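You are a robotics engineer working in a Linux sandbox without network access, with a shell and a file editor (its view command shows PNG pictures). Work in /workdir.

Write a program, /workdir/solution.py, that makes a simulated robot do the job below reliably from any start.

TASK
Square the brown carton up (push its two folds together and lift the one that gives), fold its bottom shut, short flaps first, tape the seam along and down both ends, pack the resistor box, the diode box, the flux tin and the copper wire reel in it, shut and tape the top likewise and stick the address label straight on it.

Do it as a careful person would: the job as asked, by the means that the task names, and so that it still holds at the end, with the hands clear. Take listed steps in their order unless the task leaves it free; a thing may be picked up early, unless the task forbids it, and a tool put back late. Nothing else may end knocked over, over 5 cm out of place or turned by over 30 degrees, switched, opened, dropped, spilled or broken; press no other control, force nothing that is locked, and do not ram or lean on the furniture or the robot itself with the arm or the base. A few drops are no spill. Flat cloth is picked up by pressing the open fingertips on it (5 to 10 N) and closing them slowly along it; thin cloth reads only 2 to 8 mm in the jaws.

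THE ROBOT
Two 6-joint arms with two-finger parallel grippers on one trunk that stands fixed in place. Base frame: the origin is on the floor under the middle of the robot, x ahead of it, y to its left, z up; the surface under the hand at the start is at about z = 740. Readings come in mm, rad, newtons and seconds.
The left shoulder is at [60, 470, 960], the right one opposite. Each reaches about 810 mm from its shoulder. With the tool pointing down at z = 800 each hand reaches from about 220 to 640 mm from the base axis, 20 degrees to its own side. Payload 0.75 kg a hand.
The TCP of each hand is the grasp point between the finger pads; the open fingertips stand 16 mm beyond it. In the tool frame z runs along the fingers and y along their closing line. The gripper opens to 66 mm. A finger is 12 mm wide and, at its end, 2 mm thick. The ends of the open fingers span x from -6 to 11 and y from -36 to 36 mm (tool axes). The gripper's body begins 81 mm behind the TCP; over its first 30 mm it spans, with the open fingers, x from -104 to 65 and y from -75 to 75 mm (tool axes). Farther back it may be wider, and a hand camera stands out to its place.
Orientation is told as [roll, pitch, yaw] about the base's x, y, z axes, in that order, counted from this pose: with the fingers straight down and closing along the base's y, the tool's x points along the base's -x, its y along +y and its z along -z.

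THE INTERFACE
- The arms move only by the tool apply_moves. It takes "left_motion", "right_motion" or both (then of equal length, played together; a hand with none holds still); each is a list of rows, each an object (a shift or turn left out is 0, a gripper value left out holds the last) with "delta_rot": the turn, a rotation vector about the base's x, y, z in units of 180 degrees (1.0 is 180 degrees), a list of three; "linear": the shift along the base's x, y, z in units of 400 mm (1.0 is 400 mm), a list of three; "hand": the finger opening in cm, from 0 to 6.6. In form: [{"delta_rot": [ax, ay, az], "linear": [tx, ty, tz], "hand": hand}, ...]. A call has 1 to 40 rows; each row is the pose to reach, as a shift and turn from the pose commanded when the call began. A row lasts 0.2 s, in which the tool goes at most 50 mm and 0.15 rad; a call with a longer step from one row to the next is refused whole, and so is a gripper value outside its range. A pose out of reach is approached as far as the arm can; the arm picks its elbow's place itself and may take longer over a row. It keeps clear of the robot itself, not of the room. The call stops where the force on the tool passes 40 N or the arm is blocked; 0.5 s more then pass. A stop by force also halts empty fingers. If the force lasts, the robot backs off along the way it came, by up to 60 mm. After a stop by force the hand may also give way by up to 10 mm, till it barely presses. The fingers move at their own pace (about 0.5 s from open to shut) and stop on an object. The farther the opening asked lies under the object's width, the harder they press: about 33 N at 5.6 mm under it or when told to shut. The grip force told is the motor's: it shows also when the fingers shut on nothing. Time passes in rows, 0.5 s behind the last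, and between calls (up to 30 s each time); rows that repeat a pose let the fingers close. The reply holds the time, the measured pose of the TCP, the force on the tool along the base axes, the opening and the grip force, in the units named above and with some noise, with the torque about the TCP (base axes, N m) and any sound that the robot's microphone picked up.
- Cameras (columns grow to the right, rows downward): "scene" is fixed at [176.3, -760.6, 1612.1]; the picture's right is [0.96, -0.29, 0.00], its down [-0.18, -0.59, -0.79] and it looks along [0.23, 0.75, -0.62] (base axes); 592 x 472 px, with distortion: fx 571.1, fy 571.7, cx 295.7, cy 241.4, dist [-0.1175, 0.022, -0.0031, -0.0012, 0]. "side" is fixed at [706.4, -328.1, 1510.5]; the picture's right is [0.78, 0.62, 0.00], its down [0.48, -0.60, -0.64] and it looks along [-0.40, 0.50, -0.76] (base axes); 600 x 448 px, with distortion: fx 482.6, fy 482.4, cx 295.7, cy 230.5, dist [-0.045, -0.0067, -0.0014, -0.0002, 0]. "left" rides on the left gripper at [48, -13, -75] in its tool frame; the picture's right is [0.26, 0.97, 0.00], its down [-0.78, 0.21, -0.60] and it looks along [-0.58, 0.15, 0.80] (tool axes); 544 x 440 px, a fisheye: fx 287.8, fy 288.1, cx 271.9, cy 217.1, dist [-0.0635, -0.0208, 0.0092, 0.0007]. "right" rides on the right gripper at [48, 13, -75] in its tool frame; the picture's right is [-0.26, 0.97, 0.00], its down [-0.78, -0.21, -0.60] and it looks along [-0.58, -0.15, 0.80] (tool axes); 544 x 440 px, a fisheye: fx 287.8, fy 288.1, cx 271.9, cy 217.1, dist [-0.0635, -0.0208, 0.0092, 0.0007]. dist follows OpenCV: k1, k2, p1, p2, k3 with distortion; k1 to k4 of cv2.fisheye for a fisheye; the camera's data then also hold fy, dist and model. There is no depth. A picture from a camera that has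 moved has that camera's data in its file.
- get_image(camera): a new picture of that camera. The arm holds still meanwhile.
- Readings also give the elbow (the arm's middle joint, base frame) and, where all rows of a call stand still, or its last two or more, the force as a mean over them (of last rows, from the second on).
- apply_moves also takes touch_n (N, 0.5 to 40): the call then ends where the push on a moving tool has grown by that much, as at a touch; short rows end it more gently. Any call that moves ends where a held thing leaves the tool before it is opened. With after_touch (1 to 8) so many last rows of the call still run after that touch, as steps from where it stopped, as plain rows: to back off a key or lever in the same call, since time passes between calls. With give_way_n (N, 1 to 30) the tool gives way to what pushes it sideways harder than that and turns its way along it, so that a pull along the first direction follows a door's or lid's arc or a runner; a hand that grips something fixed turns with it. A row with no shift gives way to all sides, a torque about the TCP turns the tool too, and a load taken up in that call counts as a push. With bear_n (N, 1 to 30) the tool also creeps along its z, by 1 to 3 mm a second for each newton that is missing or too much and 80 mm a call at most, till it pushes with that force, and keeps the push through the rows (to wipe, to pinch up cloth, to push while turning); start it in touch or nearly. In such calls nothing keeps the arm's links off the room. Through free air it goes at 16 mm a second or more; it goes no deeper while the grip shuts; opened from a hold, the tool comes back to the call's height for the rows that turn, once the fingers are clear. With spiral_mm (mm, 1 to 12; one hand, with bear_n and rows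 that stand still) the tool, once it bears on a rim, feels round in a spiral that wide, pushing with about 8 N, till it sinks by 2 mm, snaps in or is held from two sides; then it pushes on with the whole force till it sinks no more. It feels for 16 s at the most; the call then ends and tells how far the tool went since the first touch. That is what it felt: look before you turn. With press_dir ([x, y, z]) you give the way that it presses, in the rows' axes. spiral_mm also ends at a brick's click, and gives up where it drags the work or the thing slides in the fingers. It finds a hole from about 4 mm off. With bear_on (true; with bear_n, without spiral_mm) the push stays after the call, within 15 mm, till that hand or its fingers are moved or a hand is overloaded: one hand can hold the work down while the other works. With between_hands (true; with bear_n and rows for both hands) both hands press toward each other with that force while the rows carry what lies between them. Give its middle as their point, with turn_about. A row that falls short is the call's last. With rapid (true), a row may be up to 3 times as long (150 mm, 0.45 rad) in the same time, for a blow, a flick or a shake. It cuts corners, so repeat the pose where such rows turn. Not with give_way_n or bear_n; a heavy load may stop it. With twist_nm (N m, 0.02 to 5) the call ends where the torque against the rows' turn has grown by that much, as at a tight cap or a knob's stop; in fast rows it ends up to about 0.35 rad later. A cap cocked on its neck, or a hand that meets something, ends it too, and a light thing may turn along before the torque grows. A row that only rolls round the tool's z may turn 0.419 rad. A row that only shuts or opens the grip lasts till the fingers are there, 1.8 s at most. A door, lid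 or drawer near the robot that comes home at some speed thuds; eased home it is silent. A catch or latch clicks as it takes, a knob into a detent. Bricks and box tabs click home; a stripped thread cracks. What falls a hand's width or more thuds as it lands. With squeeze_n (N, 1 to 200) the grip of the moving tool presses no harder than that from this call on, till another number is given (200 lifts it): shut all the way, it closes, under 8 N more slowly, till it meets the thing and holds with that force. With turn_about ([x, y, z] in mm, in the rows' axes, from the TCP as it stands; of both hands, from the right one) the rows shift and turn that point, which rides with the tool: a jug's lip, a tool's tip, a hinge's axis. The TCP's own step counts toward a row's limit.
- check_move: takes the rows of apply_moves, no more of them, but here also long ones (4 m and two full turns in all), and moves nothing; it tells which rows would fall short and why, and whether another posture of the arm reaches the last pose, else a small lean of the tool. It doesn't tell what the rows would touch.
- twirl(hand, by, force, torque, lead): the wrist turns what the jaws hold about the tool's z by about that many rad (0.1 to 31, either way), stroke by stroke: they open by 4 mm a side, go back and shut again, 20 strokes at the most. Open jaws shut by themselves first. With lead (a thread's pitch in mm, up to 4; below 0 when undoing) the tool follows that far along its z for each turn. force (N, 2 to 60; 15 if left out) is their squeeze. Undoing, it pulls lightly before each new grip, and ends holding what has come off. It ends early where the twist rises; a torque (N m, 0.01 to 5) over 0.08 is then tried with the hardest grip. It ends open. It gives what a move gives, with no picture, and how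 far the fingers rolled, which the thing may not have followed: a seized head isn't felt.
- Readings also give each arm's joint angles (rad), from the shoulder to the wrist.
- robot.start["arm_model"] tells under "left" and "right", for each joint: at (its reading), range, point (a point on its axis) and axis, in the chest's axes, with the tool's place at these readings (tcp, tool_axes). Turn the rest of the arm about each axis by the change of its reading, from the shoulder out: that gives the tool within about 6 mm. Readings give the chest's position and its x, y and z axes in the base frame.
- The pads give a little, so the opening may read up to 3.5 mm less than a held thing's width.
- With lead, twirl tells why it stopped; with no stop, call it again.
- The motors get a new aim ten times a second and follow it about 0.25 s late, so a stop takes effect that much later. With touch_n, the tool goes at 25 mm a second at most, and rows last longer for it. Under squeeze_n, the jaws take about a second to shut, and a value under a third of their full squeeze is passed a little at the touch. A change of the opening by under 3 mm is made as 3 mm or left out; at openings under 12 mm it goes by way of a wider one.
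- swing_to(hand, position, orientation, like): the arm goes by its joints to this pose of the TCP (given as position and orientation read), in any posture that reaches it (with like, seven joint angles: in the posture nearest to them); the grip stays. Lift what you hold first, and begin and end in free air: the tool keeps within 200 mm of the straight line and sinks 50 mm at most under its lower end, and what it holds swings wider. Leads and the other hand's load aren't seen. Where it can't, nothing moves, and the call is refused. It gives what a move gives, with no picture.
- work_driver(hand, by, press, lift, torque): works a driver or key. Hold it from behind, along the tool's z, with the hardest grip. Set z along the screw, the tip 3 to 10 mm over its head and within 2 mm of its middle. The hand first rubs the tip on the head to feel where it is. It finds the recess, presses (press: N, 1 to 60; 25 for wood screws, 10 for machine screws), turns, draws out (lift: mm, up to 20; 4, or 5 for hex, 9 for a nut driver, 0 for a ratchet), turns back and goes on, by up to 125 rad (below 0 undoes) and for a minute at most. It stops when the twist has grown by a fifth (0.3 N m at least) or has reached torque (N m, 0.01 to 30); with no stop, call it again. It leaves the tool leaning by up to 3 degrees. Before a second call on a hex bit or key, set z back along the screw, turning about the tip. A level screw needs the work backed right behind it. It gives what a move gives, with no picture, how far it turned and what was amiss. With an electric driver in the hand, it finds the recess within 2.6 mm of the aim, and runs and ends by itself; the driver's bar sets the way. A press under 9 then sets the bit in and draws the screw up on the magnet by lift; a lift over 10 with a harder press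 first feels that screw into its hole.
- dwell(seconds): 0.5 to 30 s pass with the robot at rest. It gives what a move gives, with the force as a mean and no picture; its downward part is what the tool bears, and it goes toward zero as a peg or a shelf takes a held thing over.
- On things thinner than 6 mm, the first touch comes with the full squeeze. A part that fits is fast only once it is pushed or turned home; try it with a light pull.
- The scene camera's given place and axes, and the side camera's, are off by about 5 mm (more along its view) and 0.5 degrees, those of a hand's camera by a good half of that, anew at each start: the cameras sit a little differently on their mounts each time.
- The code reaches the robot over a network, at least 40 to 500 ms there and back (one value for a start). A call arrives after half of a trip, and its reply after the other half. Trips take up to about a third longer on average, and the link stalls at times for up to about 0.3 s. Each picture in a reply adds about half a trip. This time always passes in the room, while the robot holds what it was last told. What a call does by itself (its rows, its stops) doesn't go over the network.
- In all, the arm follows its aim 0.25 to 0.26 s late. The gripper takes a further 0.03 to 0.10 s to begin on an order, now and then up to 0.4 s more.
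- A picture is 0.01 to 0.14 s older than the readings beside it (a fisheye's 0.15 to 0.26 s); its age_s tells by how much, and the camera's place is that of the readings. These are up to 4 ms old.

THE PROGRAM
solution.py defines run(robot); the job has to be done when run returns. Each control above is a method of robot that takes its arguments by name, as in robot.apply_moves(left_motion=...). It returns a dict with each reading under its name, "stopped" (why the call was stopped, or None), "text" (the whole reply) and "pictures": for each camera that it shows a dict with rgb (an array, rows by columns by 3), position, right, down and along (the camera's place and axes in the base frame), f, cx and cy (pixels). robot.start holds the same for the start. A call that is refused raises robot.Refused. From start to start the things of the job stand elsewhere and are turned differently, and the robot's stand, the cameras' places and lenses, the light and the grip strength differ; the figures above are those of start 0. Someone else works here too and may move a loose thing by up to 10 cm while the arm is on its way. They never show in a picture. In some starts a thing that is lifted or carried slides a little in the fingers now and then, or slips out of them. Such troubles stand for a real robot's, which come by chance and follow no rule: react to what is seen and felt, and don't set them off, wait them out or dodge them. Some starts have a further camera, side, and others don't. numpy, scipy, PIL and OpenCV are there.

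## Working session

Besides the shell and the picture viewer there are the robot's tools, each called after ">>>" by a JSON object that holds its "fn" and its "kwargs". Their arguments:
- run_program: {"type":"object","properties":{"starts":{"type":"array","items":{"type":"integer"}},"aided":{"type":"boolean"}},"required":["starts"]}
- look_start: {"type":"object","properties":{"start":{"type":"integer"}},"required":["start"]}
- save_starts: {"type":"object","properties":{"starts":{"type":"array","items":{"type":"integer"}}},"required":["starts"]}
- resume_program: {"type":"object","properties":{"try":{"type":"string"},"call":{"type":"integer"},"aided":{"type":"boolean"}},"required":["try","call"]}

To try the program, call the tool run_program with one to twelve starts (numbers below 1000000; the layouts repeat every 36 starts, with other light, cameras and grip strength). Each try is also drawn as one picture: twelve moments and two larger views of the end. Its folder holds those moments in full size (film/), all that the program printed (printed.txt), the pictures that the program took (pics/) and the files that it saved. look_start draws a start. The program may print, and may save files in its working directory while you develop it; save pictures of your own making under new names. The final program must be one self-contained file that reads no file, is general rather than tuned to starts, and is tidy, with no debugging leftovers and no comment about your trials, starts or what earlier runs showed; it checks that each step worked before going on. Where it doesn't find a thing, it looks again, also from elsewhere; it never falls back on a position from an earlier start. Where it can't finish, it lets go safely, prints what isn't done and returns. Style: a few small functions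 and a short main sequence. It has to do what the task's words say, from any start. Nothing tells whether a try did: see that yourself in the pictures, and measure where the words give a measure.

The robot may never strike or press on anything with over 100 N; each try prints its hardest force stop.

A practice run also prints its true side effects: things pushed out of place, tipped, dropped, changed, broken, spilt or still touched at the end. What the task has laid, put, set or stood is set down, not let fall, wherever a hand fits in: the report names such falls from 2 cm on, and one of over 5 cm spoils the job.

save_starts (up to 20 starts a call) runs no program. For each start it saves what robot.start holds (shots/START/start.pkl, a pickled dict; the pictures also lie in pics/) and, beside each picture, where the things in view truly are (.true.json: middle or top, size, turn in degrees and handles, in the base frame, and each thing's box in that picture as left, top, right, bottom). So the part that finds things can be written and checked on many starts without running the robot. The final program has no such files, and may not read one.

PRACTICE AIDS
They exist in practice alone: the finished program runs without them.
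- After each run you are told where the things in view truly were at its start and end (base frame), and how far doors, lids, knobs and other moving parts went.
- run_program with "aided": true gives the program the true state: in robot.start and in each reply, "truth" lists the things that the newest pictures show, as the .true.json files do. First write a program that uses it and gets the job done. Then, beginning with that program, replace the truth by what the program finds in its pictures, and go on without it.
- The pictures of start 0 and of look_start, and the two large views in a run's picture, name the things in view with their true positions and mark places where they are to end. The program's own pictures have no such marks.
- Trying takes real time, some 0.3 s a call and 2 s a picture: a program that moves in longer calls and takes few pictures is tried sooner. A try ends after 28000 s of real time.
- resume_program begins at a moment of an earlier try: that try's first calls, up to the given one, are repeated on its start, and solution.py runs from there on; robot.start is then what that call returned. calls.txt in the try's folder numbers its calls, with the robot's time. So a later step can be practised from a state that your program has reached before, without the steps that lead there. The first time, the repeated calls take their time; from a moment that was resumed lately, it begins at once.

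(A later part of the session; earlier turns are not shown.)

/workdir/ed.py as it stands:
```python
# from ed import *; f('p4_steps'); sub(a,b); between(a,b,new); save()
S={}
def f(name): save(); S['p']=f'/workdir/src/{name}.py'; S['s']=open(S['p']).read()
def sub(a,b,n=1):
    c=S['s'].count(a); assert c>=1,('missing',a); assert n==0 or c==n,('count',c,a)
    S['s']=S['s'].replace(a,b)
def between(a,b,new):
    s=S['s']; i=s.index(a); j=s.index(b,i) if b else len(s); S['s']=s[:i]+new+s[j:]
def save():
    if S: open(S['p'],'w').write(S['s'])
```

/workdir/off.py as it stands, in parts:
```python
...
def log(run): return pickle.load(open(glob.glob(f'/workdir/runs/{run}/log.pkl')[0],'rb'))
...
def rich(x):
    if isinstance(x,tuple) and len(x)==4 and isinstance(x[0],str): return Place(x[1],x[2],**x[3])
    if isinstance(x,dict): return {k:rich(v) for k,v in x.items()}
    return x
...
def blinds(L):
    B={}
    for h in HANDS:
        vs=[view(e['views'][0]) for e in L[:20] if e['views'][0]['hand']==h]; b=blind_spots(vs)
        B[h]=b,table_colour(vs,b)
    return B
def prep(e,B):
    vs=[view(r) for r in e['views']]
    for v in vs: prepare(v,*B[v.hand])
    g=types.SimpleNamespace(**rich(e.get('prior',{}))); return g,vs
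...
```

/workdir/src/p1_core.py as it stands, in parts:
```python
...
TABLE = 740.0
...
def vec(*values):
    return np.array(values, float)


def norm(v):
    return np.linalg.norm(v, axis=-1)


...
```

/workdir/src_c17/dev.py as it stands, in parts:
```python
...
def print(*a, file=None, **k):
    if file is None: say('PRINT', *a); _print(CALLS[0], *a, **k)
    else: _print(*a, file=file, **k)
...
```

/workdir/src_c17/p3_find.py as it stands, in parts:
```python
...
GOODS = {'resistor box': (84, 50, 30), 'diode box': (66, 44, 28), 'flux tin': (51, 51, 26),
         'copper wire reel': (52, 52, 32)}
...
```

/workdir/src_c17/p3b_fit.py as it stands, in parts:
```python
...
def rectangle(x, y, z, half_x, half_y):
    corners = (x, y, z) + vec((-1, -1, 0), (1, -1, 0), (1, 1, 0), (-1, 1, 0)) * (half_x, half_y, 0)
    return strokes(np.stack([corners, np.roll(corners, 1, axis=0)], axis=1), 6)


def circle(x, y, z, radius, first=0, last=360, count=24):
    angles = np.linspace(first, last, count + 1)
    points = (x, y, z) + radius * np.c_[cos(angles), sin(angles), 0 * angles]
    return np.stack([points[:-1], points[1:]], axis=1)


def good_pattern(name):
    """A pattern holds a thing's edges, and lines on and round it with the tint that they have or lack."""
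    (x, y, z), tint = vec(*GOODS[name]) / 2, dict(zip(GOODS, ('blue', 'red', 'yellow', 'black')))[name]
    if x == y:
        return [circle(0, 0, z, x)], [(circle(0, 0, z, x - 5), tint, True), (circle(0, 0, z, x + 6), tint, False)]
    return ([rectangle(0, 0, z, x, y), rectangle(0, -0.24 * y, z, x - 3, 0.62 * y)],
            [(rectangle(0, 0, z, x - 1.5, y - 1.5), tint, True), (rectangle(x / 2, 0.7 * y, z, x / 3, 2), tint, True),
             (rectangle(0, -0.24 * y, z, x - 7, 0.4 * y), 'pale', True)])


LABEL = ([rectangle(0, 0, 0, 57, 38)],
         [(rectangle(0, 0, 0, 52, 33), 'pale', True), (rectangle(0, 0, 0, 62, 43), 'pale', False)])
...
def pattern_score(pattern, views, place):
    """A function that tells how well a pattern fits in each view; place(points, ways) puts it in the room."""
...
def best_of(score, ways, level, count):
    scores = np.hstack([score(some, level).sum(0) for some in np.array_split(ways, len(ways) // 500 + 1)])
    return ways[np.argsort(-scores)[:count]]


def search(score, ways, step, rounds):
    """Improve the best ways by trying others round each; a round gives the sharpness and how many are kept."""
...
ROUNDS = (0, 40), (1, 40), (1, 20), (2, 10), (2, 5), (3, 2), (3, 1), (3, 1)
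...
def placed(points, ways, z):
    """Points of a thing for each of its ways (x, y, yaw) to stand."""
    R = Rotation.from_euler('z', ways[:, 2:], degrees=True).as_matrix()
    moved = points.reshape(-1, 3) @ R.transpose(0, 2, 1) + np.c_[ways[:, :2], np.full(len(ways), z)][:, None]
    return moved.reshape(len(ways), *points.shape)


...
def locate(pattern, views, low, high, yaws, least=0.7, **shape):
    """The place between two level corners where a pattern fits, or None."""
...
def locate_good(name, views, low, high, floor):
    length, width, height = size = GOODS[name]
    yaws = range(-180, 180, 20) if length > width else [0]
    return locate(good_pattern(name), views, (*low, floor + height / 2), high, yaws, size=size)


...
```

```bash
cd /workdir; python3 - <<'E'
from ed import *
f('p3b_fit')
between('def good_pattern(name):', 'LABEL = (', '''def good_patterns(name):
    """A pattern holds a thing's edges, and lines on and round it with the tint that they have or lack."""
    (x, y, z), tint = vec(*GOODS[name]) / 2, dict(zip(GOODS, ('blue', 'red', 'yellow', 'black')))[name]
    if x == y:
        return [([circle(0, 0, z, x)], [(circle(0, 0, z, x - 5), tint, True), (circle(0, 0, z, x + 6), tint, False)])]
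    upright = ([rectangle(0, 0, z, x, y), rectangle(0, -0.24 * y, z, x - 3, 0.62 * y)],
               [(rectangle(0, 0, z, x - 1.5, y - 1.5), tint, True), (rectangle(x / 2, 0.7 * y, z, x / 3, 2), tint, True),
                (rectangle(0, -0.24 * y, z, x - 7, 0.4 * y), 'pale', True)])
    upset = ([rectangle(0, 0, z, x, y)],
             [(rectangle(0, 0, z, x - 4, y - 4), tint, True), (rectangle(0, 0, z, x / 2, y / 4), tint, True),
              (rectangle(0, 0, z, x + 8, y + 8), tint, False)])
    return [upright, upset]


''')
sub('''    return locate(good_pattern(name), views, (*low, floor + height / 2), high, yaws, size=size)
''', '''    places = (locate(pattern, views, (*low, floor + height / 2), high, yaws, size=size)
              for pattern in good_patterns(name))
    return next(filter(None, places), None)
''')
save()
E
cat > t44.py <<'E'
from off import *
import collections
def loc(pattern, views, low, high, yaws):
    score = pattern_score(pattern, views, lambda points, ways: placed(points, ways, low[2]))
    grid = np.mgrid[low[0]:high[0]:7, low[1]:high[1]:7, :1].reshape(3, -1).T
    ways = best_of(score, np.vstack([grid + (0, 0, yaw) for yaw in yaws]), 0, 1500)
    way = search(score, ways, vec(0.6, 0.6, np.ptp(yaws) ** 0.5 / 20), ROUNDS[1:])
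    return way, score(way[None], 3).max()
for run in sys.argv[1:]:
    L=log(run); B=blinds(L); n=collections.Counter()
    for e in L[::-1]:
        if e['kind'] not in('good','packed') or 'box' not in e['args'][0]: continue
        key=e['kind'],e['args'][0],len(e['views'])
        n[key]+=1
        if n[key]>2: continue
        g,vs=prep(e,B); name=e['args'][0]; h=GOODS[name][2]
        if e['kind']=='good': low,high=(230,-200,TABLE+h/2),(720,420)
        else: low,high=(*g.carton.p[:2]-(100,70),TABLE+8+h/2),g.carton.p[:2]+(100,70)
        way,s=loc(good_patterns(name)[1],vs,low,high,range(-180,180,20))
        t=rich(e['true']); d=norm(t.p[:2]-way[:2]) if t else -1
        if s>0.45: print(run[-4:],e['kind'],name[:3],len(vs),'s%.2f'%s,way.round(),'d%.0f'%d,'tilt',t and t.shape.get('tilt'))
E
(python3 t44.py 118_start2020 118_start2014 118_start2013 117_start2000 117_start2004 > /tmp/a.txt &  python3 t44.py 118_start2021 118_start2017 117_start2006 117_start2009 117_start2011 > /tmp/b.txt; wait; cat /tmp/a.txt /tmp/b.txt) | cut -c1-90 | awk '{s=substr($5,2)+0; if (s>0.55) print}' | head -70
```

```text
2020 good dio 2 s1.25 [421.  98. 137.] d18 tilt None
2020 good dio 2 s1.96 [433. 110. -44.] d2 tilt None
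2020 good dio 1 s0.70 [436.  84. -19.] d9 tilt None
2020 packed res 1 s0.76 [312. 259. -87.] d5 tilt None
2020 good res 1 s0.69 [333. -40. 150.] d3 tilt None
2020 good res 2 s0.68 [334. -39. 150.] d5 tilt None
2020 good res 2 s0.64 [334. -40. 150.] d5 tilt None
2020 good dio 1 s0.72 [ 501. -182.  -55.] d214 tilt None
2020 good res 1 s0.66 [ 322.   24. -136.] d1 tilt None
2014 good res 2 s0.87 [345. 281.  42.] d3 tilt None
2014 good res 2 s1.71 [347. 284.  42.] d1 tilt None
2014 packed res 1 s2.08 [346. 283.  42.] d1 tilt None
2014 packed res 1 s2.04 [346. 284.  42.] d1 tilt None
2014 good res 1 s0.82 [325.   1. -60.] d4 tilt None
2013 good res 2 s1.19 [349. 328.  47.] d14 tilt None
2013 good res 2 s1.39 [347. 319.  44.] d5 tilt None
2013 packed res 1 s1.80 [345. 317.  44.] d3 tilt None
2013 packed res 1 s1.82 [345. 317.  45.] d3 tilt None
2013 good res 1 s0.77 [324.  -1. -29.] d6 tilt None
2013 good dio 2 s0.69 [ 450. -105.  122.] d1 tilt None
2013 good dio 2 s0.60 [ 517. -205.   -0.] d119 tilt None
2013 good dio 1 s0.62 [ 517. -184.   35.] d152 tilt None
2000 packed res 1 s0.76 [307. 249. -85.] d10 tilt None
2000 good res 1 s0.69 [339. -34.   0.] d9 tilt None
2000 good res 2 s0.74 [341. -33.  -0.] d7 tilt None
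2000 good res 2 s0.72 [340. -33.  -1.] d7 tilt None
2000 good dio 1 s0.72 [ 517. -200.   59.] d217 tilt None
2000 good dio 2 s0.58 [ 419.   15. -168.] d19 tilt None
2000 good res 1 s0.73 [337.   5.  96.] d4 tilt None
2000 good dio 2 s0.73 [419.  15.  11.] d19 tilt None
2004 packed dio 1 s0.64 [379. 253. -86.] d11 tilt None
2004 good dio 1 s0.67 [ 448.   14. -180.] d4 tilt None
2004 good dio 2 s0.69 [ 599. -186.   91.] d247 tilt None
2004 packed res 1 s0.63 [319. 255.  98.] d4 tilt None
2004 good res 1 s0.73 [358.   5.  -1.] d8 tilt None
2004 good dio 2 s0.68 [ 598. -186.   92.] d246 tilt None
2004 good res 2 s0.65 [360.   2.  -0.] d6 tilt None
2004 good res 2 s0.95 [ 360.   16. -180.] d19 tilt None
2004 good dio 1 s0.62 [434.  35.  95.] d3 tilt None
2004 good res 1 s0.88 [359.  76.  77.] d2 tilt None
2021 packed dio 1 s0.65 [368. 268.  95.] d4 tilt None
2021 good dio 1 s0.78 [ 504. -178. -152.] d227 tilt None
2021 good dio 2 s0.76 [388.  12. -91.] d6 tilt None
2021 good dio 1 s0.60 [422.  50.  28.] d13 tilt None
2021 good dio 2 s0.72 [ 431.   55. -153.] d8 tilt None
2021 packed res 1 s0.76 [314. 258. -87.] d7 tilt None
2021 good res 1 s0.77 [397.  14. -90.] d7 tilt None
2021 good res 2 s0.63 [397.  14.  89.] d7 tilt None
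2021 good res 1 s0.65 [345.  81. -86.] d8 tilt None
2021 good res 2 s0.58 [344.  82. -86.] d7 tilt None
2017 good dio 1 s0.69 [ 507. -178. -156.] d137 tilt None
2017 packed res 1 s0.75 [318. 254.  95.] d10 tilt None
2017 good res 1 s0.81 [604. 181. -86.] d9 tilt None
2017 good dio 2 s0.59 [ 517. -207. -180.] d163 tilt None
2017 good res 2 s0.64 [602. 181. -87.] d7 tilt None
2017 good res 2 s0.62 [602. 181.  93.] d7 tilt None
2006 packed res 1 s0.65 [315. 251. -86.] d4 tilt None
2006 good res 1 s0.77 [286. -45.  90.] d4 tilt None
2006 good res 2 s0.72 [287. -45. -90.] d5 tilt None
2006 good res 2 s0.70 [287. -45.  91.] d5 tilt None
2006 good dio 1 s0.71 [ 570. -175.  -89.] d252 tilt None
2006 good dio 2 s0.80 [406.  34.  30.] d14 tilt None
2006 good dio 2 s0.80 [406.  34.  30.] d14 tilt None
2006 good dio 1 s0.60 [ 401.   49. -179.] d6 tilt None
2006 good res 1 s0.75 [300.  49. -65.] d5 tilt None
2009 packed res 1 s0.66 [321. 257.  95.] d7 tilt None
2009 good res 1 s0.84 [615. 172.  88.] d7 tilt None
2009 good res 2 s0.78 [594. 174.  88.] d16 tilt None
2009 good res 2 s0.78 [594. 175. -93.] d16 tilt None
2009 packed dio 1 s0.62 [377. 253.  97.] d4 tilt None
```

```bash
cd /workdir; grep -n "good_patterns" -r src/*.py; sed -n '/def good_patterns/,/^def [a-z_]*(.*):$/p' src/p3b_fit.py | head -80; sed -n '/def locate_good/,/^def /p' src/p3b_fit.py
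```

```text
src/p3b_fit.py:91:def good_patterns(name):
src/p3b_fit.py:197:              for pattern in good_patterns(name))
def good_patterns(name):
    """A pattern holds a thing's edges, and lines on and round it with the tint that they have or lack."""
    (x, y, z), tint = vec(*GOODS[name]) / 2, dict(zip(GOODS, ('blue', 'red', 'yellow', 'black')))[name]
    if x == y:
        return [([circle(0, 0, z, x)], [(circle(0, 0, z, x - 5), tint, True), (circle(0, 0, z, x + 6), tint, False)])]
    upright = ([rectangle(0, 0, z, x, y), rectangle(0, -0.24 * y, z, x - 3, 0.62 * y)],
               [(rectangle(0, 0, z, x - 1.5, y - 1.5), tint, True), (rectangle(x / 2, 0.7 * y, z, x / 3, 2), tint, True),
                (rectangle(0, -0.24 * y, z, x - 7, 0.4 * y), 'pale', True)])
    upset = ([rectangle(0, 0, z, x, y)],
             [(rectangle(0, 0, z, x - 4, y - 4), tint, True), (rectangle(0, 0, z, x / 2, y / 4), tint, True),
              (rectangle(0, 0, z, x + 8, y + 8), tint, False)])
    return [upright, upset]


LABEL = ([rectangle(0, 0, 0, 57, 38)],
         [(rectangle(0, 0, 0, 52, 33), 'pale', True), (rectangle(0, 0, 0, 62, 43), 'pale', False)])
SLITS = strokes([(-125, 35, 3), (-53, 35, 3), (53, 35, 3), (125, 35, 3)])
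FLAT = ([rectangle(0, 0, 3, 127, 187), SLITS],
        [(SLITS, 'slit', True), (np.vstack([SLITS + 10 * Y, SLITS - 10 * Y, SLITS * (0.35, 1, 1)]), 'card', True)])
# The tape gun from above: its handle, the roll on its hub, and the roller.
ROLLER = vec(142.5, -51.5, 0)
GUN = ([rectangle(-89, -18, 15, 64, 11), circle(39, 9.5, 25, 36), circle(39, 9.5, 25, 53),
        circle(*ROLLER + 27 * Z, 11)],
       [(rectangle(-89, -18, 18, 59, 6), 'red', True), (circle(39, 9.5, 25, 30), 'red', True),
        (circle(39, 9.5, 25, 45), 'orange', True)])
# The gun when it has fallen on its face: the plate hides most of the roll.
UPSET_GUN = ([rectangle(-89, 18, 15, 64, 11), circle(39, -9.5, 23, 53, -160, -20, 10),
              strokes([(-36, 33, 29), (-36, -23, 29)])],
             [(rectangle(-95, 18, 18, 53, 6), 'red', True), (circle(39, -9.5, 23, 45, -140, -40, 8), 'orange', True),
              (circle(39, 15, 29, 15), 'red', False)])
# The gun when it has fallen on its edge.
TIPPED_GUN = ([rectangle(-90, 0, 0, 62, 15), rectangle(39, 0, 30, 48, 24)],
              [(rectangle(-90, 0, 0, 50, 4), 'red', True), (rectangle(39, 0, 50, 25, 12), 'orange', True)])
# The gun from below, as the hand that holds it sees it: the end of its plate, the handle and the roll.
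HELD_GUN = ([strokes([(-36.3, -33, -29), (-36.3, 23, -29), (-36.3, -33, -25.5), (-36.3, 23, -25.5),
                      (-36.3, 23, -29), (0, 23, -29), (-152, -25, -10), (-152, -11, -10),
                      (-145, -7.2, -11), (-45, -7.2, -11), (-145, -28.8, -11), (-45, -28.8, -11)]),
             circle(39, 9.5, 26, 53, 125, 188, 8), circle(39, 9.5, -23, 53.3, 90, 135, 4)],
            [(rectangle(-96, -18, -13, 51, 7), 'maroon', True), (circle(39, 9.5, 18, 53, 120, 165, 4), 'orange', True),
             (strokes([(-147, -3, -13), (-45, -3, -13), (-157, -25, -10), (-157, -11, -10)]), 'maroon', False)])


def pattern_score(pattern, views, place):
def locate_good(name, views, low, high, floor):
    length, width, height = size = GOODS[name]
    yaws = range(-180, 180, 20) if length > width else [0]
    places = (locate(pattern, views, (*low, floor + height / 2), high, yaws, size=size)
              for pattern in good_patterns(name))
    return next(filter(None, places), None)


def fit_good(g, name, views):
```

```bash
cd /workdir; wc -l src/*.py; awk 'length>120 {print FILENAME": "FNR}' src/p*.py; diff -r src src_c17 | grep -v "^Only\|pyc" | head -150
```

```text
   169 src/dev.py
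   110 src/dry.py
   434 src/p1_core.py
   102 src/p2_camera.py
    82 src/p3_find.py
   331 src/p3b_fit.py
   116 src/p3c_look.py
   956 src/p4_steps.py
    19 src/p5_main.py
    13 src/x1.py
     8 src/x2.py
    40 src/x3.py
    24 src/x4.py
    17 src/x5.py
    22 src/x6.py
  2443 total
src/p3b_fit.py: 97
diff -r src/p1_core.py src_c17/p1_core.py
320,329d319
<     def land(self, pose, push):
<         """Come down in small steps and press. Returns how far over the pose a high surface has made it stay."""
<         for up in (11, 7, 3):
<             self.go(raised(pose, up), mm=4)
<             if self.error()[2] < -4:
<                 break
<         up = max(0, up - self.error()[2] - 4.5)
<         self.go(raised(pose, up), push=push, mm=4, hold=1)
<         return up
< 
diff -r src/p3b_fit.py src_c17/p3b_fit.py
91c91
< def good_patterns(name):
---
> def good_pattern(name):
95,102c95,98
<         return [([circle(0, 0, z, x)], [(circle(0, 0, z, x - 5), tint, True), (circle(0, 0, z, x + 6), tint, False)])]
<     upright = ([rectangle(0, 0, z, x, y), rectangle(0, -0.24 * y, z, x - 3, 0.62 * y)],
<                [(rectangle(0, 0, z, x - 1.5, y - 1.5), tint, True), (rectangle(x / 2, 0.7 * y, z, x / 3, 2), tint, True),
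<                 (rectangle(0, -0.24 * y, z, x - 7, 0.4 * y), 'pale', True)])
<     upset = ([rectangle(0, 0, z, x, y)],
<              [(rectangle(0, 0, z, x - 4, y - 4), tint, True), (rectangle(0, 0, z, x / 2, y / 4), tint, True),
<               (rectangle(0, 0, z, x + 8, y + 8), tint, False)])
<     return [upright, upset]
---
>         return [circle(0, 0, z, x)], [(circle(0, 0, z, x - 5), tint, True), (circle(0, 0, z, x + 6), tint, False)]
>     return ([rectangle(0, 0, z, x, y), rectangle(0, -0.24 * y, z, x - 3, 0.62 * y)],
>             [(rectangle(0, 0, z, x - 1.5, y - 1.5), tint, True), (rectangle(x / 2, 0.7 * y, z, x / 3, 2), tint, True),
>              (rectangle(0, -0.24 * y, z, x - 7, 0.4 * y), 'pale', True)])
196,198c192
<     places = (locate(pattern, views, (*low, floor + height / 2), high, yaws, size=size)
<               for pattern in good_patterns(name))
<     return next(filter(None, places), None)
---
>     return locate(good_pattern(name), views, (*low, floor + height / 2), high, yaws, size=size)
diff -r src/p4_steps.py src_c17/p4_steps.py
34c34
< def step(name, tries=4):
---
> def step(name, tries=3):
109,110c109,110
<     up = arm.land(start, -force * Z)
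<     arm.go(raised(end, up), push=force * (0.4 * way / max(norm(way), 20) - Z), mm=8, rad=0.04, hold=1)
---
>     arm.go(start, push=-force * Z, mm=5, hold=1)
>     arm.go(end, push=force * (0.4 * way / max(norm(way), 20) - Z), mm=8, rad=0.04, hold=1)
294,295c294,295
<     g.left.land(cages(10, -3, 0)[LEFT], -4 * Z)
<     g.right.go(cages(10, 0, -8)[RIGHT], push=-4 * Z, mm=5, hold=1)
---
>     g.left.push = g.right.push = -4 * Z
>     g.go(cages(10, -3, -8), mm=5, hold=1)
299c299
<         g.go(cages(6, 0, -3), cages(-4, 0, -3), mm=4, hold=2)
---
>         g.go(cages(6, -1, -3), cages(-4, -1, -3), mm=4, hold=2)
305c305
<         g.go(cages(12, 6, 6), cages(10, 0, -4), width={LEFT: None, RIGHT: narrower}, mm=4, hold=2)
---
>         g.go(cages(12, 6, 6), cages(10, -1, -4), width={LEFT: None, RIGHT: narrower}, mm=4, hold=2)
346c346
< @step('square the carton up', tries=5)
---
> @step('square the carton up')
```

```bash
cd /workdir; cat src/p3b_fit.py
```

```text
# ---------------------------------------------------------------- what pictures show

BLURS = (6, 3, 1.5, 0.7)
# Colours as hues() tells them, less the table's, and how much each of the three values may differ.
TINTS = {'blue': ((-0.6, -0.73, -0.3), (0.3, 0.35, 0.8)), 'red': ((0.68, -0.2, -0.65), (0.3, 0.25, 0.8)),
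         'yellow': ((0.08, 0.85, 0), (0.2, 0.4, 0.6)), 'orange': ((0.22, 0.5, -0.4), (0.15, 0.3, 0.6)),
         'black': ((-0.18, -0.29, -1.5), (0.2, 0.2, 0.7)), 'pale': ((-0.22, -0.35, 0.2), (0.18, 0.18, 0.6)),
         'maroon': ((0.55, -0.22, -1.3), (0.3, 0.25, 0.9)), 'card': ((0, 0, -0.15), (0.1, 0.15, 0.35)),
         'slit': ((0, 0, -1.2), (0.3, 0.3, 0.6))}


def blurred(image, sigma):
    return cv2.GaussianBlur(np.float32(image), (0, 0), sigma)


def sample(image, pixels):
    """An image's values at pixels; 0 outside it."""
    flat = np.float32(pixels).reshape(-1, 2)
    rows = np.resize(flat, (len(flat) // 1000 + 1, 1000, 2))
    values = cv2.remap(image, rows, None, cv2.INTER_LINEAR).reshape(-1, *image.shape[2:])
    return values[:len(flat)].reshape(pixels.shape[:-1] + image.shape[2:])


def hues(view):
    """How red, how yellow and how bright each pixel is."""
    red, green, blue = cv2.split(np.log(blurred(view.rgb, 0.7) + 8))
    return np.dstack([red - green, green - blue, green])


def blind_spots(views):
    """Where a hand's pictures never show anything but its own black fingers and their rim."""
    brightest = np.max([cv2.blur(view.rgb[..., 1], (3, 3)) for view in views], axis=0)
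    dark = brightest < 0.45 * np.sort(brightest, axis=None)[-30000]
    return cv2.dilate(np.uint8(dark), np.ones((7, 7))) > 0


def table_colour(views, blind):
    spots = np.mgrid[300:640:10, -130:580:10, TABLE:TABLE + 1].reshape(3, -1).T
    found = np.vstack([sample(hues(view) * ~blind[..., None], view.pixels(spots)) for view in views])
    return np.median(found[found[:, 2] > 3], axis=0)


def prepare(view, blind, table):
    """Give a view its edges, from much blurred to sharp: their strength at twice their angle, and 1 if not blind."""
    view.blind, view.hues = blind, hues(view) - np.float32(table)
    dx, dy = (cv2.Sobel(view.hues, -1, *order) for order in ((1, 0), (0, 1)))
    power = (dx * dx + dy * dy).sum(2)
    usual = blurred(power, 3) + 8 * np.median(power[~blind])
    edges = np.dstack([(dy * dy - dx * dx).sum(2), -2 * (dx * dy).sum(2), usual]) * (~blind / usual)[..., None]
    view.edges = [blurred(edges, sigma) for sigma in BLURS]
    return view


def tint_maps(view, tint, wanted):
    """How much each pixel has a tint, or lacks it, from much blurred to sharp."""
    middle, spread = TINTS[tint]
    like = np.exp(-norm((view.hues - middle) / spread) ** 4 / 4)
    return [blurred((like if wanted else 1 - like) * ~view.blind, sigma) for sigma in BLURS]


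def on_edges(view, pieces, level):
    """For each piece of a line: how well it lies on an edge that runs its way, whether it is in view, its length."""
    ends = view.pixels(pieces)
    run, middle = (ends[..., 1, :] - ends[..., 0, :]) @ (1, 1j) + 0.01, (ends[..., 0, :] + ends[..., 1, :]) / 2
    found = sample(view.edges[level], middle)
    return (found[..., :2] @ (1, -1j) * run / run.conj()).real, found[..., 2], abs(run)


# ---------------------------------------------------------------- patterns, and where they fit

def strokes(ends, count=8):
    """Lines cut into short pieces, all given by their ends."""
    ends = np.reshape(ends, (-1, 2, 3))
    points = np.linspace(ends[:, 0], ends[:, 1], count + 1)
    return np.stack([points[:-1], points[1:]], axis=2).reshape(-1, 2, 3)


def rectangle(x, y, z, half_x, half_y):
    corners = (x, y, z) + vec((-1, -1, 0), (1, -1, 0), (1, 1, 0), (-1, 1, 0)) * (half_x, half_y, 0)
    return strokes(np.stack([corners, np.roll(corners, 1, axis=0)], axis=1), 6)


def circle(x, y, z, radius, first=0, last=360, count=24):
    angles = np.linspace(first, last, count + 1)
    points = (x, y, z) + radius * np.c_[cos(angles), sin(angles), 0 * angles]
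    return np.stack([points[:-1], points[1:]], axis=1)


def good_patterns(name):
    """A pattern holds a thing's edges, and lines on and round it with the tint that they have or lack."""
    (x, y, z), tint = vec(*GOODS[name]) / 2, dict(zip(GOODS, ('blue', 'red', 'yellow', 'black')))[name]
    if x == y:
        return [([circle(0, 0, z, x)], [(circle(0, 0, z, x - 5), tint, True), (circle(0, 0, z, x + 6), tint, False)])]
    upright = ([rectangle(0, 0, z, x, y), rectangle(0, -0.24 * y, z, x - 3, 0.62 * y)],
               [(rectangle(0, 0, z, x - 1.5, y - 1.5), tint, True), (rectangle(x / 2, 0.7 * y, z, x / 3, 2), tint, True),
                (rectangle(0, -0.24 * y, z, x - 7, 0.4 * y), 'pale', True)])
    upset = ([rectangle(0, 0, z, x, y)],
             [(rectangle(0, 0, z, x - 4, y - 4), tint, True), (rectangle(0, 0, z, x / 2, y / 4), tint, True),
              (rectangle(0, 0, z, x + 8, y + 8), tint, False)])
    return [upright, upset]


LABEL = ([rectangle(0, 0, 0, 57, 38)],
         [(rectangle(0, 0, 0, 52, 33), 'pale', True), (rectangle(0, 0, 0, 62, 43), 'pale', False)])
SLITS = strokes([(-125, 35, 3), (-53, 35, 3), (53, 35, 3), (125, 35, 3)])
FLAT = ([rectangle(0, 0, 3, 127, 187), SLITS],
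        [(SLITS, 'slit', True), (np.vstack([SLITS + 10 * Y, SLITS - 10 * Y, SLITS * (0.35, 1, 1)]), 'card', True)])
# The tape gun from above: its handle, the roll on its hub, and the roller.
ROLLER = vec(142.5, -51.5, 0)
GUN = ([rectangle(-89, -18, 15, 64, 11), circle(39, 9.5, 25, 36), circle(39, 9.5, 25, 53),
        circle(*ROLLER + 27 * Z, 11)],
       [(rectangle(-89, -18, 18, 59, 6), 'red', True), (circle(39, 9.5, 25, 30), 'red', True),
        (circle(39, 9.5, 25, 45), 'orange', True)])
# The gun when it has fallen on its face: the plate hides most of the roll.
UPSET_GUN = ([rectangle(-89, 18, 15, 64, 11), circle(39, -9.5, 23, 53, -160, -20, 10),
              strokes([(-36, 33, 29), (-36, -23, 29)])],
             [(rectangle(-95, 18, 18, 53, 6), 'red', True), (circle(39, -9.5, 23, 45, -140, -40, 8), 'orange', True),
              (circle(39, 15, 29, 15), 'red', False)])
# The gun when it has fallen on its edge.
TIPPED_GUN = ([rectangle(-90, 0, 0, 62, 15), rectangle(39, 0, 30, 48, 24)],
              [(rectangle(-90, 0, 0, 50, 4), 'red', True), (rectangle(39, 0, 50, 25, 12), 'orange', True)])
# The gun from below, as the hand that holds it sees it: the end of its plate, the handle and the roll.
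HELD_GUN = ([strokes([(-36.3, -33, -29), (-36.3, 23, -29), (-36.3, -33, -25.5), (-36.3, 23, -25.5),
                      (-36.3, 23, -29), (0, 23, -29), (-152, -25, -10), (-152, -11, -10),
                      (-145, -7.2, -11), (-45, -7.2, -11), (-145, -28.8, -11), (-45, -28.8, -11)]),
             circle(39, 9.5, 26, 53, 125, 188, 8), circle(39, 9.5, -23, 53.3, 90, 135, 4)],
            [(rectangle(-96, -18, -13, 51, 7), 'maroon', True), (circle(39, 9.5, 18, 53, 120, 165, 4), 'orange', True),
             (strokes([(-147, -3, -13), (-45, -3, -13), (-157, -25, -10), (-157, -11, -10)]), 'maroon', False)])


def pattern_score(pattern, views, place):
    """A function that tells how well a pattern fits in each view; place(points, ways) puts it in the room."""
    pieces, patches = np.vstack(pattern[0]), pattern[1]
    maps = [[tint_maps(view, *patch[1:]) for patch in patches] for view in views]

    def score(ways, level):
        edges, spots, rows = place(pieces, ways), [place(patch[0].mean(1), ways) for patch in patches], []
        for view, tints in zip(views, maps):
            found, in_view, _ = np.mean(on_edges(view, edges, level), axis=-1)
            colours = [sample(tint[level], view.pixels(points)).mean(1) for tint, points in zip(tints, spots)]
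            rows.append(np.prod(colours, axis=0) ** (1 / len(colours)) * (0.3 + found / (in_view + 0.1)))
        return np.array(rows)
    return score


def best_of(score, ways, level, count):
    scores = np.hstack([score(some, level).sum(0) for some in np.array_split(ways, len(ways) // 500 + 1)])
    return ways[np.argsort(-scores)[:count]]


def search(score, ways, step, rounds):
    """Improve the best ways by trying others round each; a round gives the sharpness and how many are kept."""
    rng = np.random.default_rng(0)
    for level, kept in rounds:
        best = best_of(score, ways, level, kept)[:, None]
        near = np.hstack([best, best + rng.normal(size=(len(best), 16 + 60 // kept, len(step))) * step * BLURS[level]])
        ways = near[range(len(best)), score(np.vstack(near), level).sum(0).reshape(len(best), -1).argmax(1)]
    return ways[0]


ROUNDS = (0, 40), (1, 40), (1, 20), (2, 10), (2, 5), (3, 2), (3, 1), (3, 1)


def round_about(way, spread, count):
    return np.vstack([way, way + np.random.default_rng(0).uniform(-1, 1, (count, len(way))) * spread])


def placed(points, ways, z):
    """Points of a thing for each of its ways (x, y, yaw) to stand."""
    R = Rotation.from_euler('z', ways[:, 2:], degrees=True).as_matrix()
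    moved = points.reshape(-1, 3) @ R.transpose(0, 2, 1) + np.c_[ways[:, :2], np.full(len(ways), z)][:, None]
    return moved.reshape(len(ways), *points.shape)


def in_hand(points, ways):
    """Points of the gun in the tool frame, for each way (its angle, the TCP's place on it) to hold it."""
    R = Rotation.from_euler('y', ways[:, :1], degrees=True).as_matrix() @ DOWN
    return ((points.reshape(-1, 3) - ways[:, None, 1:]) @ R.transpose(0, 2, 1)).reshape(len(ways), *points.shape)


def locate(pattern, views, low, high, yaws, least=0.7, **shape):
    """The place between two level corners where a pattern fits, or None."""
    score = pattern_score(pattern, views, lambda points, ways: placed(points, ways, low[2]))
    grid = np.mgrid[low[0]:high[0]:7, low[1]:high[1]:7, :1].reshape(3, -1).T
    ways = best_of(score, np.vstack([grid + (0, 0, yaw) for yaw in yaws]), 0, 1500)
    way = search(score, ways, vec(0.6, 0.6, np.ptp(yaws) ** 0.5 / 20), ROUNDS[1:])
    if score(way[None], 3).max() > least:
        return Place((*way[:2], low[2]), way[2], **shape)


def locate_good(name, views, low, high, floor):
    length, width, height = size = GOODS[name]
    yaws = range(-180, 180, 20) if length > width else [0]
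    places = (locate(pattern, views, (*low, floor + height / 2), high, yaws, size=size)
              for pattern in good_patterns(name))
    return next(filter(None, places), None)


def fit_good(g, name, views):
    return locate_good(name, views, (230, -200), (720, 420), TABLE)


def fit_packed(g, name, views):
    return locate_good(name, views, g.carton.p[:2] - (100, 70), g.carton.p[:2] + (100, 70), TABLE + 8)


def fit_label(g, views):
    return locate(LABEL, views, (450, -150, TABLE + 75), (680, 220), range(-30, 31, 10), 0.85)


def fit_stuck(g, views):
    top = g.carton.point(0, 0, 55)
    return locate(LABEL, views, top - (80, 80, 0), top + (80, 80, 0), g.carton.yaw + np.arange(-30, 31, 10), 0.6)


def fit_gun(g, views):
    """The gun with its face up (1), down (-1) or to one side (0), or None."""
    if not g.gun:
        return locate(GUN, views, (300, 380, TABLE + 29), (650, 700), range(-40, 41, 8), 1, face=1)
    for pattern, height, least, face in ((GUN, 29, 1, 1), (UPSET_GUN, 27, 0.85, -1), (TIPPED_GUN, 45, 0.6, 0)):
        gun = locate(pattern, views, (280, 280, TABLE + height), (680, 700), range(-180, 180, 10), least, face=face)
        if gun:
            return gun


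def fit_grip(g, view):
    """The angle that the gun has swung by in the jaws, and its roller in the tool frame."""
    p, R = view.tool
    score = pattern_score(HELD_GUN, [view], lambda points, ways: p + in_hand(points, ways) @ R.T)
    way = search(score, round_about(vec(112, -105, -18, -3), (30, 25, 2, 16), 6000), vec(0.2, 0.4, 0.15, 0.3), ROUNDS)
    if score(way[None], 3).max() > 0.7:
        return way[0], in_hand(ROLLER, way[None])[0]


# ---------------------------------------------------------------- fitting the carton

def in_sight(eye, pieces, blocks):
    """The pieces that no block hides from an eye."""
    p, R, half = map(np.array, zip(*blocks))
    start, way = (eye - p)[:, None] @ R, (pieces.mean(1) - eye) @ R + 1e-9
    reach = (half[:, None] - 0.3) / abs(way)
    enter, leave = (-start / way - reach).max(2), (-start / way + reach).min(2)
    return pieces[~(enter < np.minimum(leave, 1)).any(0)]


def shares(ends):
    """A weight for each piece in a picture, so that pieces on top of each other count once."""
    a, b = np.complex64(ends @ (1, 1j)).T
    run = b - a + 0.01
    off = ((a + b)[:, None] - (a + b)) / (2 * run)
    i, j = np.nonzero((abs(off.real) < 0.5) & (abs(off.imag) < 6 / abs(run)))
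    return 1 / np.bincount(i, np.exp(-(off.imag[i, j] * abs(run[j])) ** 2 / 8) * np.cos(np.angle(run[i] / run[j])) ** 8)


def carton_score(box, views, doubt=0.0):
    """A function that tells, in pixels of edge, how well a carton of this shape fits at ways near its own."""
    plates = carton_plates(box.shape)
    edges = edges_of(plates)
    pieces = strokes(edges[norm(edges[:, 1] - edges[:, 0]) > 6])
    shown = [in_sight(box.local(view.p), pieces, plates) for view in views]
    weights = [shares(view.pixels(box.p + its @ box.R.T)) for view, its in zip(views, shown)]

    def score(ways, level):
        rows = [on_edges(view, placed(its, ways, box.p[2]), level) for view, its in zip(views, shown)]
        return np.array([(found - doubt * in_view) * length @ w for (found, in_view, length), w in zip(rows, weights)])
    return score


def merit(box, views, level=3, doubt=0.0):
    return carton_score(box, views, doubt)(vec([*box.p[:2], box.yaw]), level).sum()


def align(box, views, spread, count, rounds):
    ways = np.vstack([round_about(vec(*box.p[:2], box.yaw), np.divide(spread, k), count // k ** 2) for k in (1, 4)])
    way = search(carton_score(box, views), ways, vec(0.6, 0.6, 0.3), rounds)
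    return Place((*way[:2], box.p[2]), way[2], **box.shape)


def refine(expected, views):
    """Move the carton, shear it and turn its flaps till it fits."""
    def best(trials, level, doubt=0.0):
        return max(trials, key=lambda trial: merit(trial, views, level, doubt) - 3 * abs(trial.shape['shear'] - shear)
                   - 0.5 * sum(abs(trial.shape[flap] - expected.shape[flap]) for flap in HINGES))

    shear = expected.shape['shear']
    box = align(expected, views, (120, 110, 36), 6000, ROUNDS[:5])
    box = best([align(box.shifted(shear=shear + more), views, (12, 12, 4), 150, ROUNDS[4:7])
                for more in range(-8, 9, 4)], 2)
    folded = expected.shape['left'] > 38
    if folded:
        box = best([box.shifted(left=angle, right=angle) for angle in (47, 90)], 2, 0.2)
    loose = () if box.shape['lie'] != 'standing' or box.shape['left'] == 90 else ('left', 'right') if folded else HINGES
    for level, changes in ((1, range(-54, 55, 6)), (2, range(-9, 10, 3)), (3, range(-2, 3))):
        for flap in loose:
            most = 115 if HINGES[flap][0][0] else 62
            box = best([box.shifted(**{flap: min(most, box.shape[flap] + more)}) for more in changes], level)
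        box = best([box.shifted(shear=box.shape['shear'] + more) for more in range(-2, 3)], max(level, 2))
        box = align(box, views, (0, 0, 0), 0, [(max(level, 2), 1)] * 3)
    return box


def fit_carton(g, views):
    """The carton as it is expected, or else lying as it did when it was last seen, or None."""
    guesses = [g.carton] + [g.seen] * bool(g.seen and abs(g.seen.p[2] - g.carton.p[2]) > 5)
    for guess in guesses:
        if guess is None or guess.shape['shear'] < 10:
            flat = locate(FLAT, views, (270, 90, TABLE + 5), (610, 400), range(-40, 41, 5), 0.55, **FLAT_SHAPE)
            return flat and align(flat, views, (3, 3, 1), 50, ROUNDS[4:])
        box = refine(guess, views)
        if merit(box, views, doubt=0.48) > 0:
            return box


# Spots that the tape has to cover, in the shut carton's frame, each with the normal of its face.
SEAM = np.array([(114, 0, z, *X) for z in (13, 30, 45)] + [(x, 0, 55, *Z) for x in np.linspace(102, -102, 13)]
                + [(-114, 0, z, *-X) for z in (45, 30, 13)])


def tape_seen(box, views):
    """Whether each spot of the seam is more orange than the card to both sides of it."""
    points, normals = box.p + SEAM[:, :3] @ box.R.T, SEAM[:, 3:] @ box.R.T
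    seen = np.zeros(len(SEAM), bool)
    for view in views:
        across = points[:, None] + np.outer((-45, -11, 11, 45), box.R[:, 1])
        red, _, blue = sample(np.float32(cv2.blur(view.rgb, (3, 3))), view.pixels(across)).T
        pale = (blue + 1) / (red + 1)
        facing = ((view.p - points) * normals).sum(1) > 0.2 * norm(view.p - points)
        seen |= facing & (pale[1:3].min(0) < 0.82 * pale[[0, 3]].min(0))
    return seen
```

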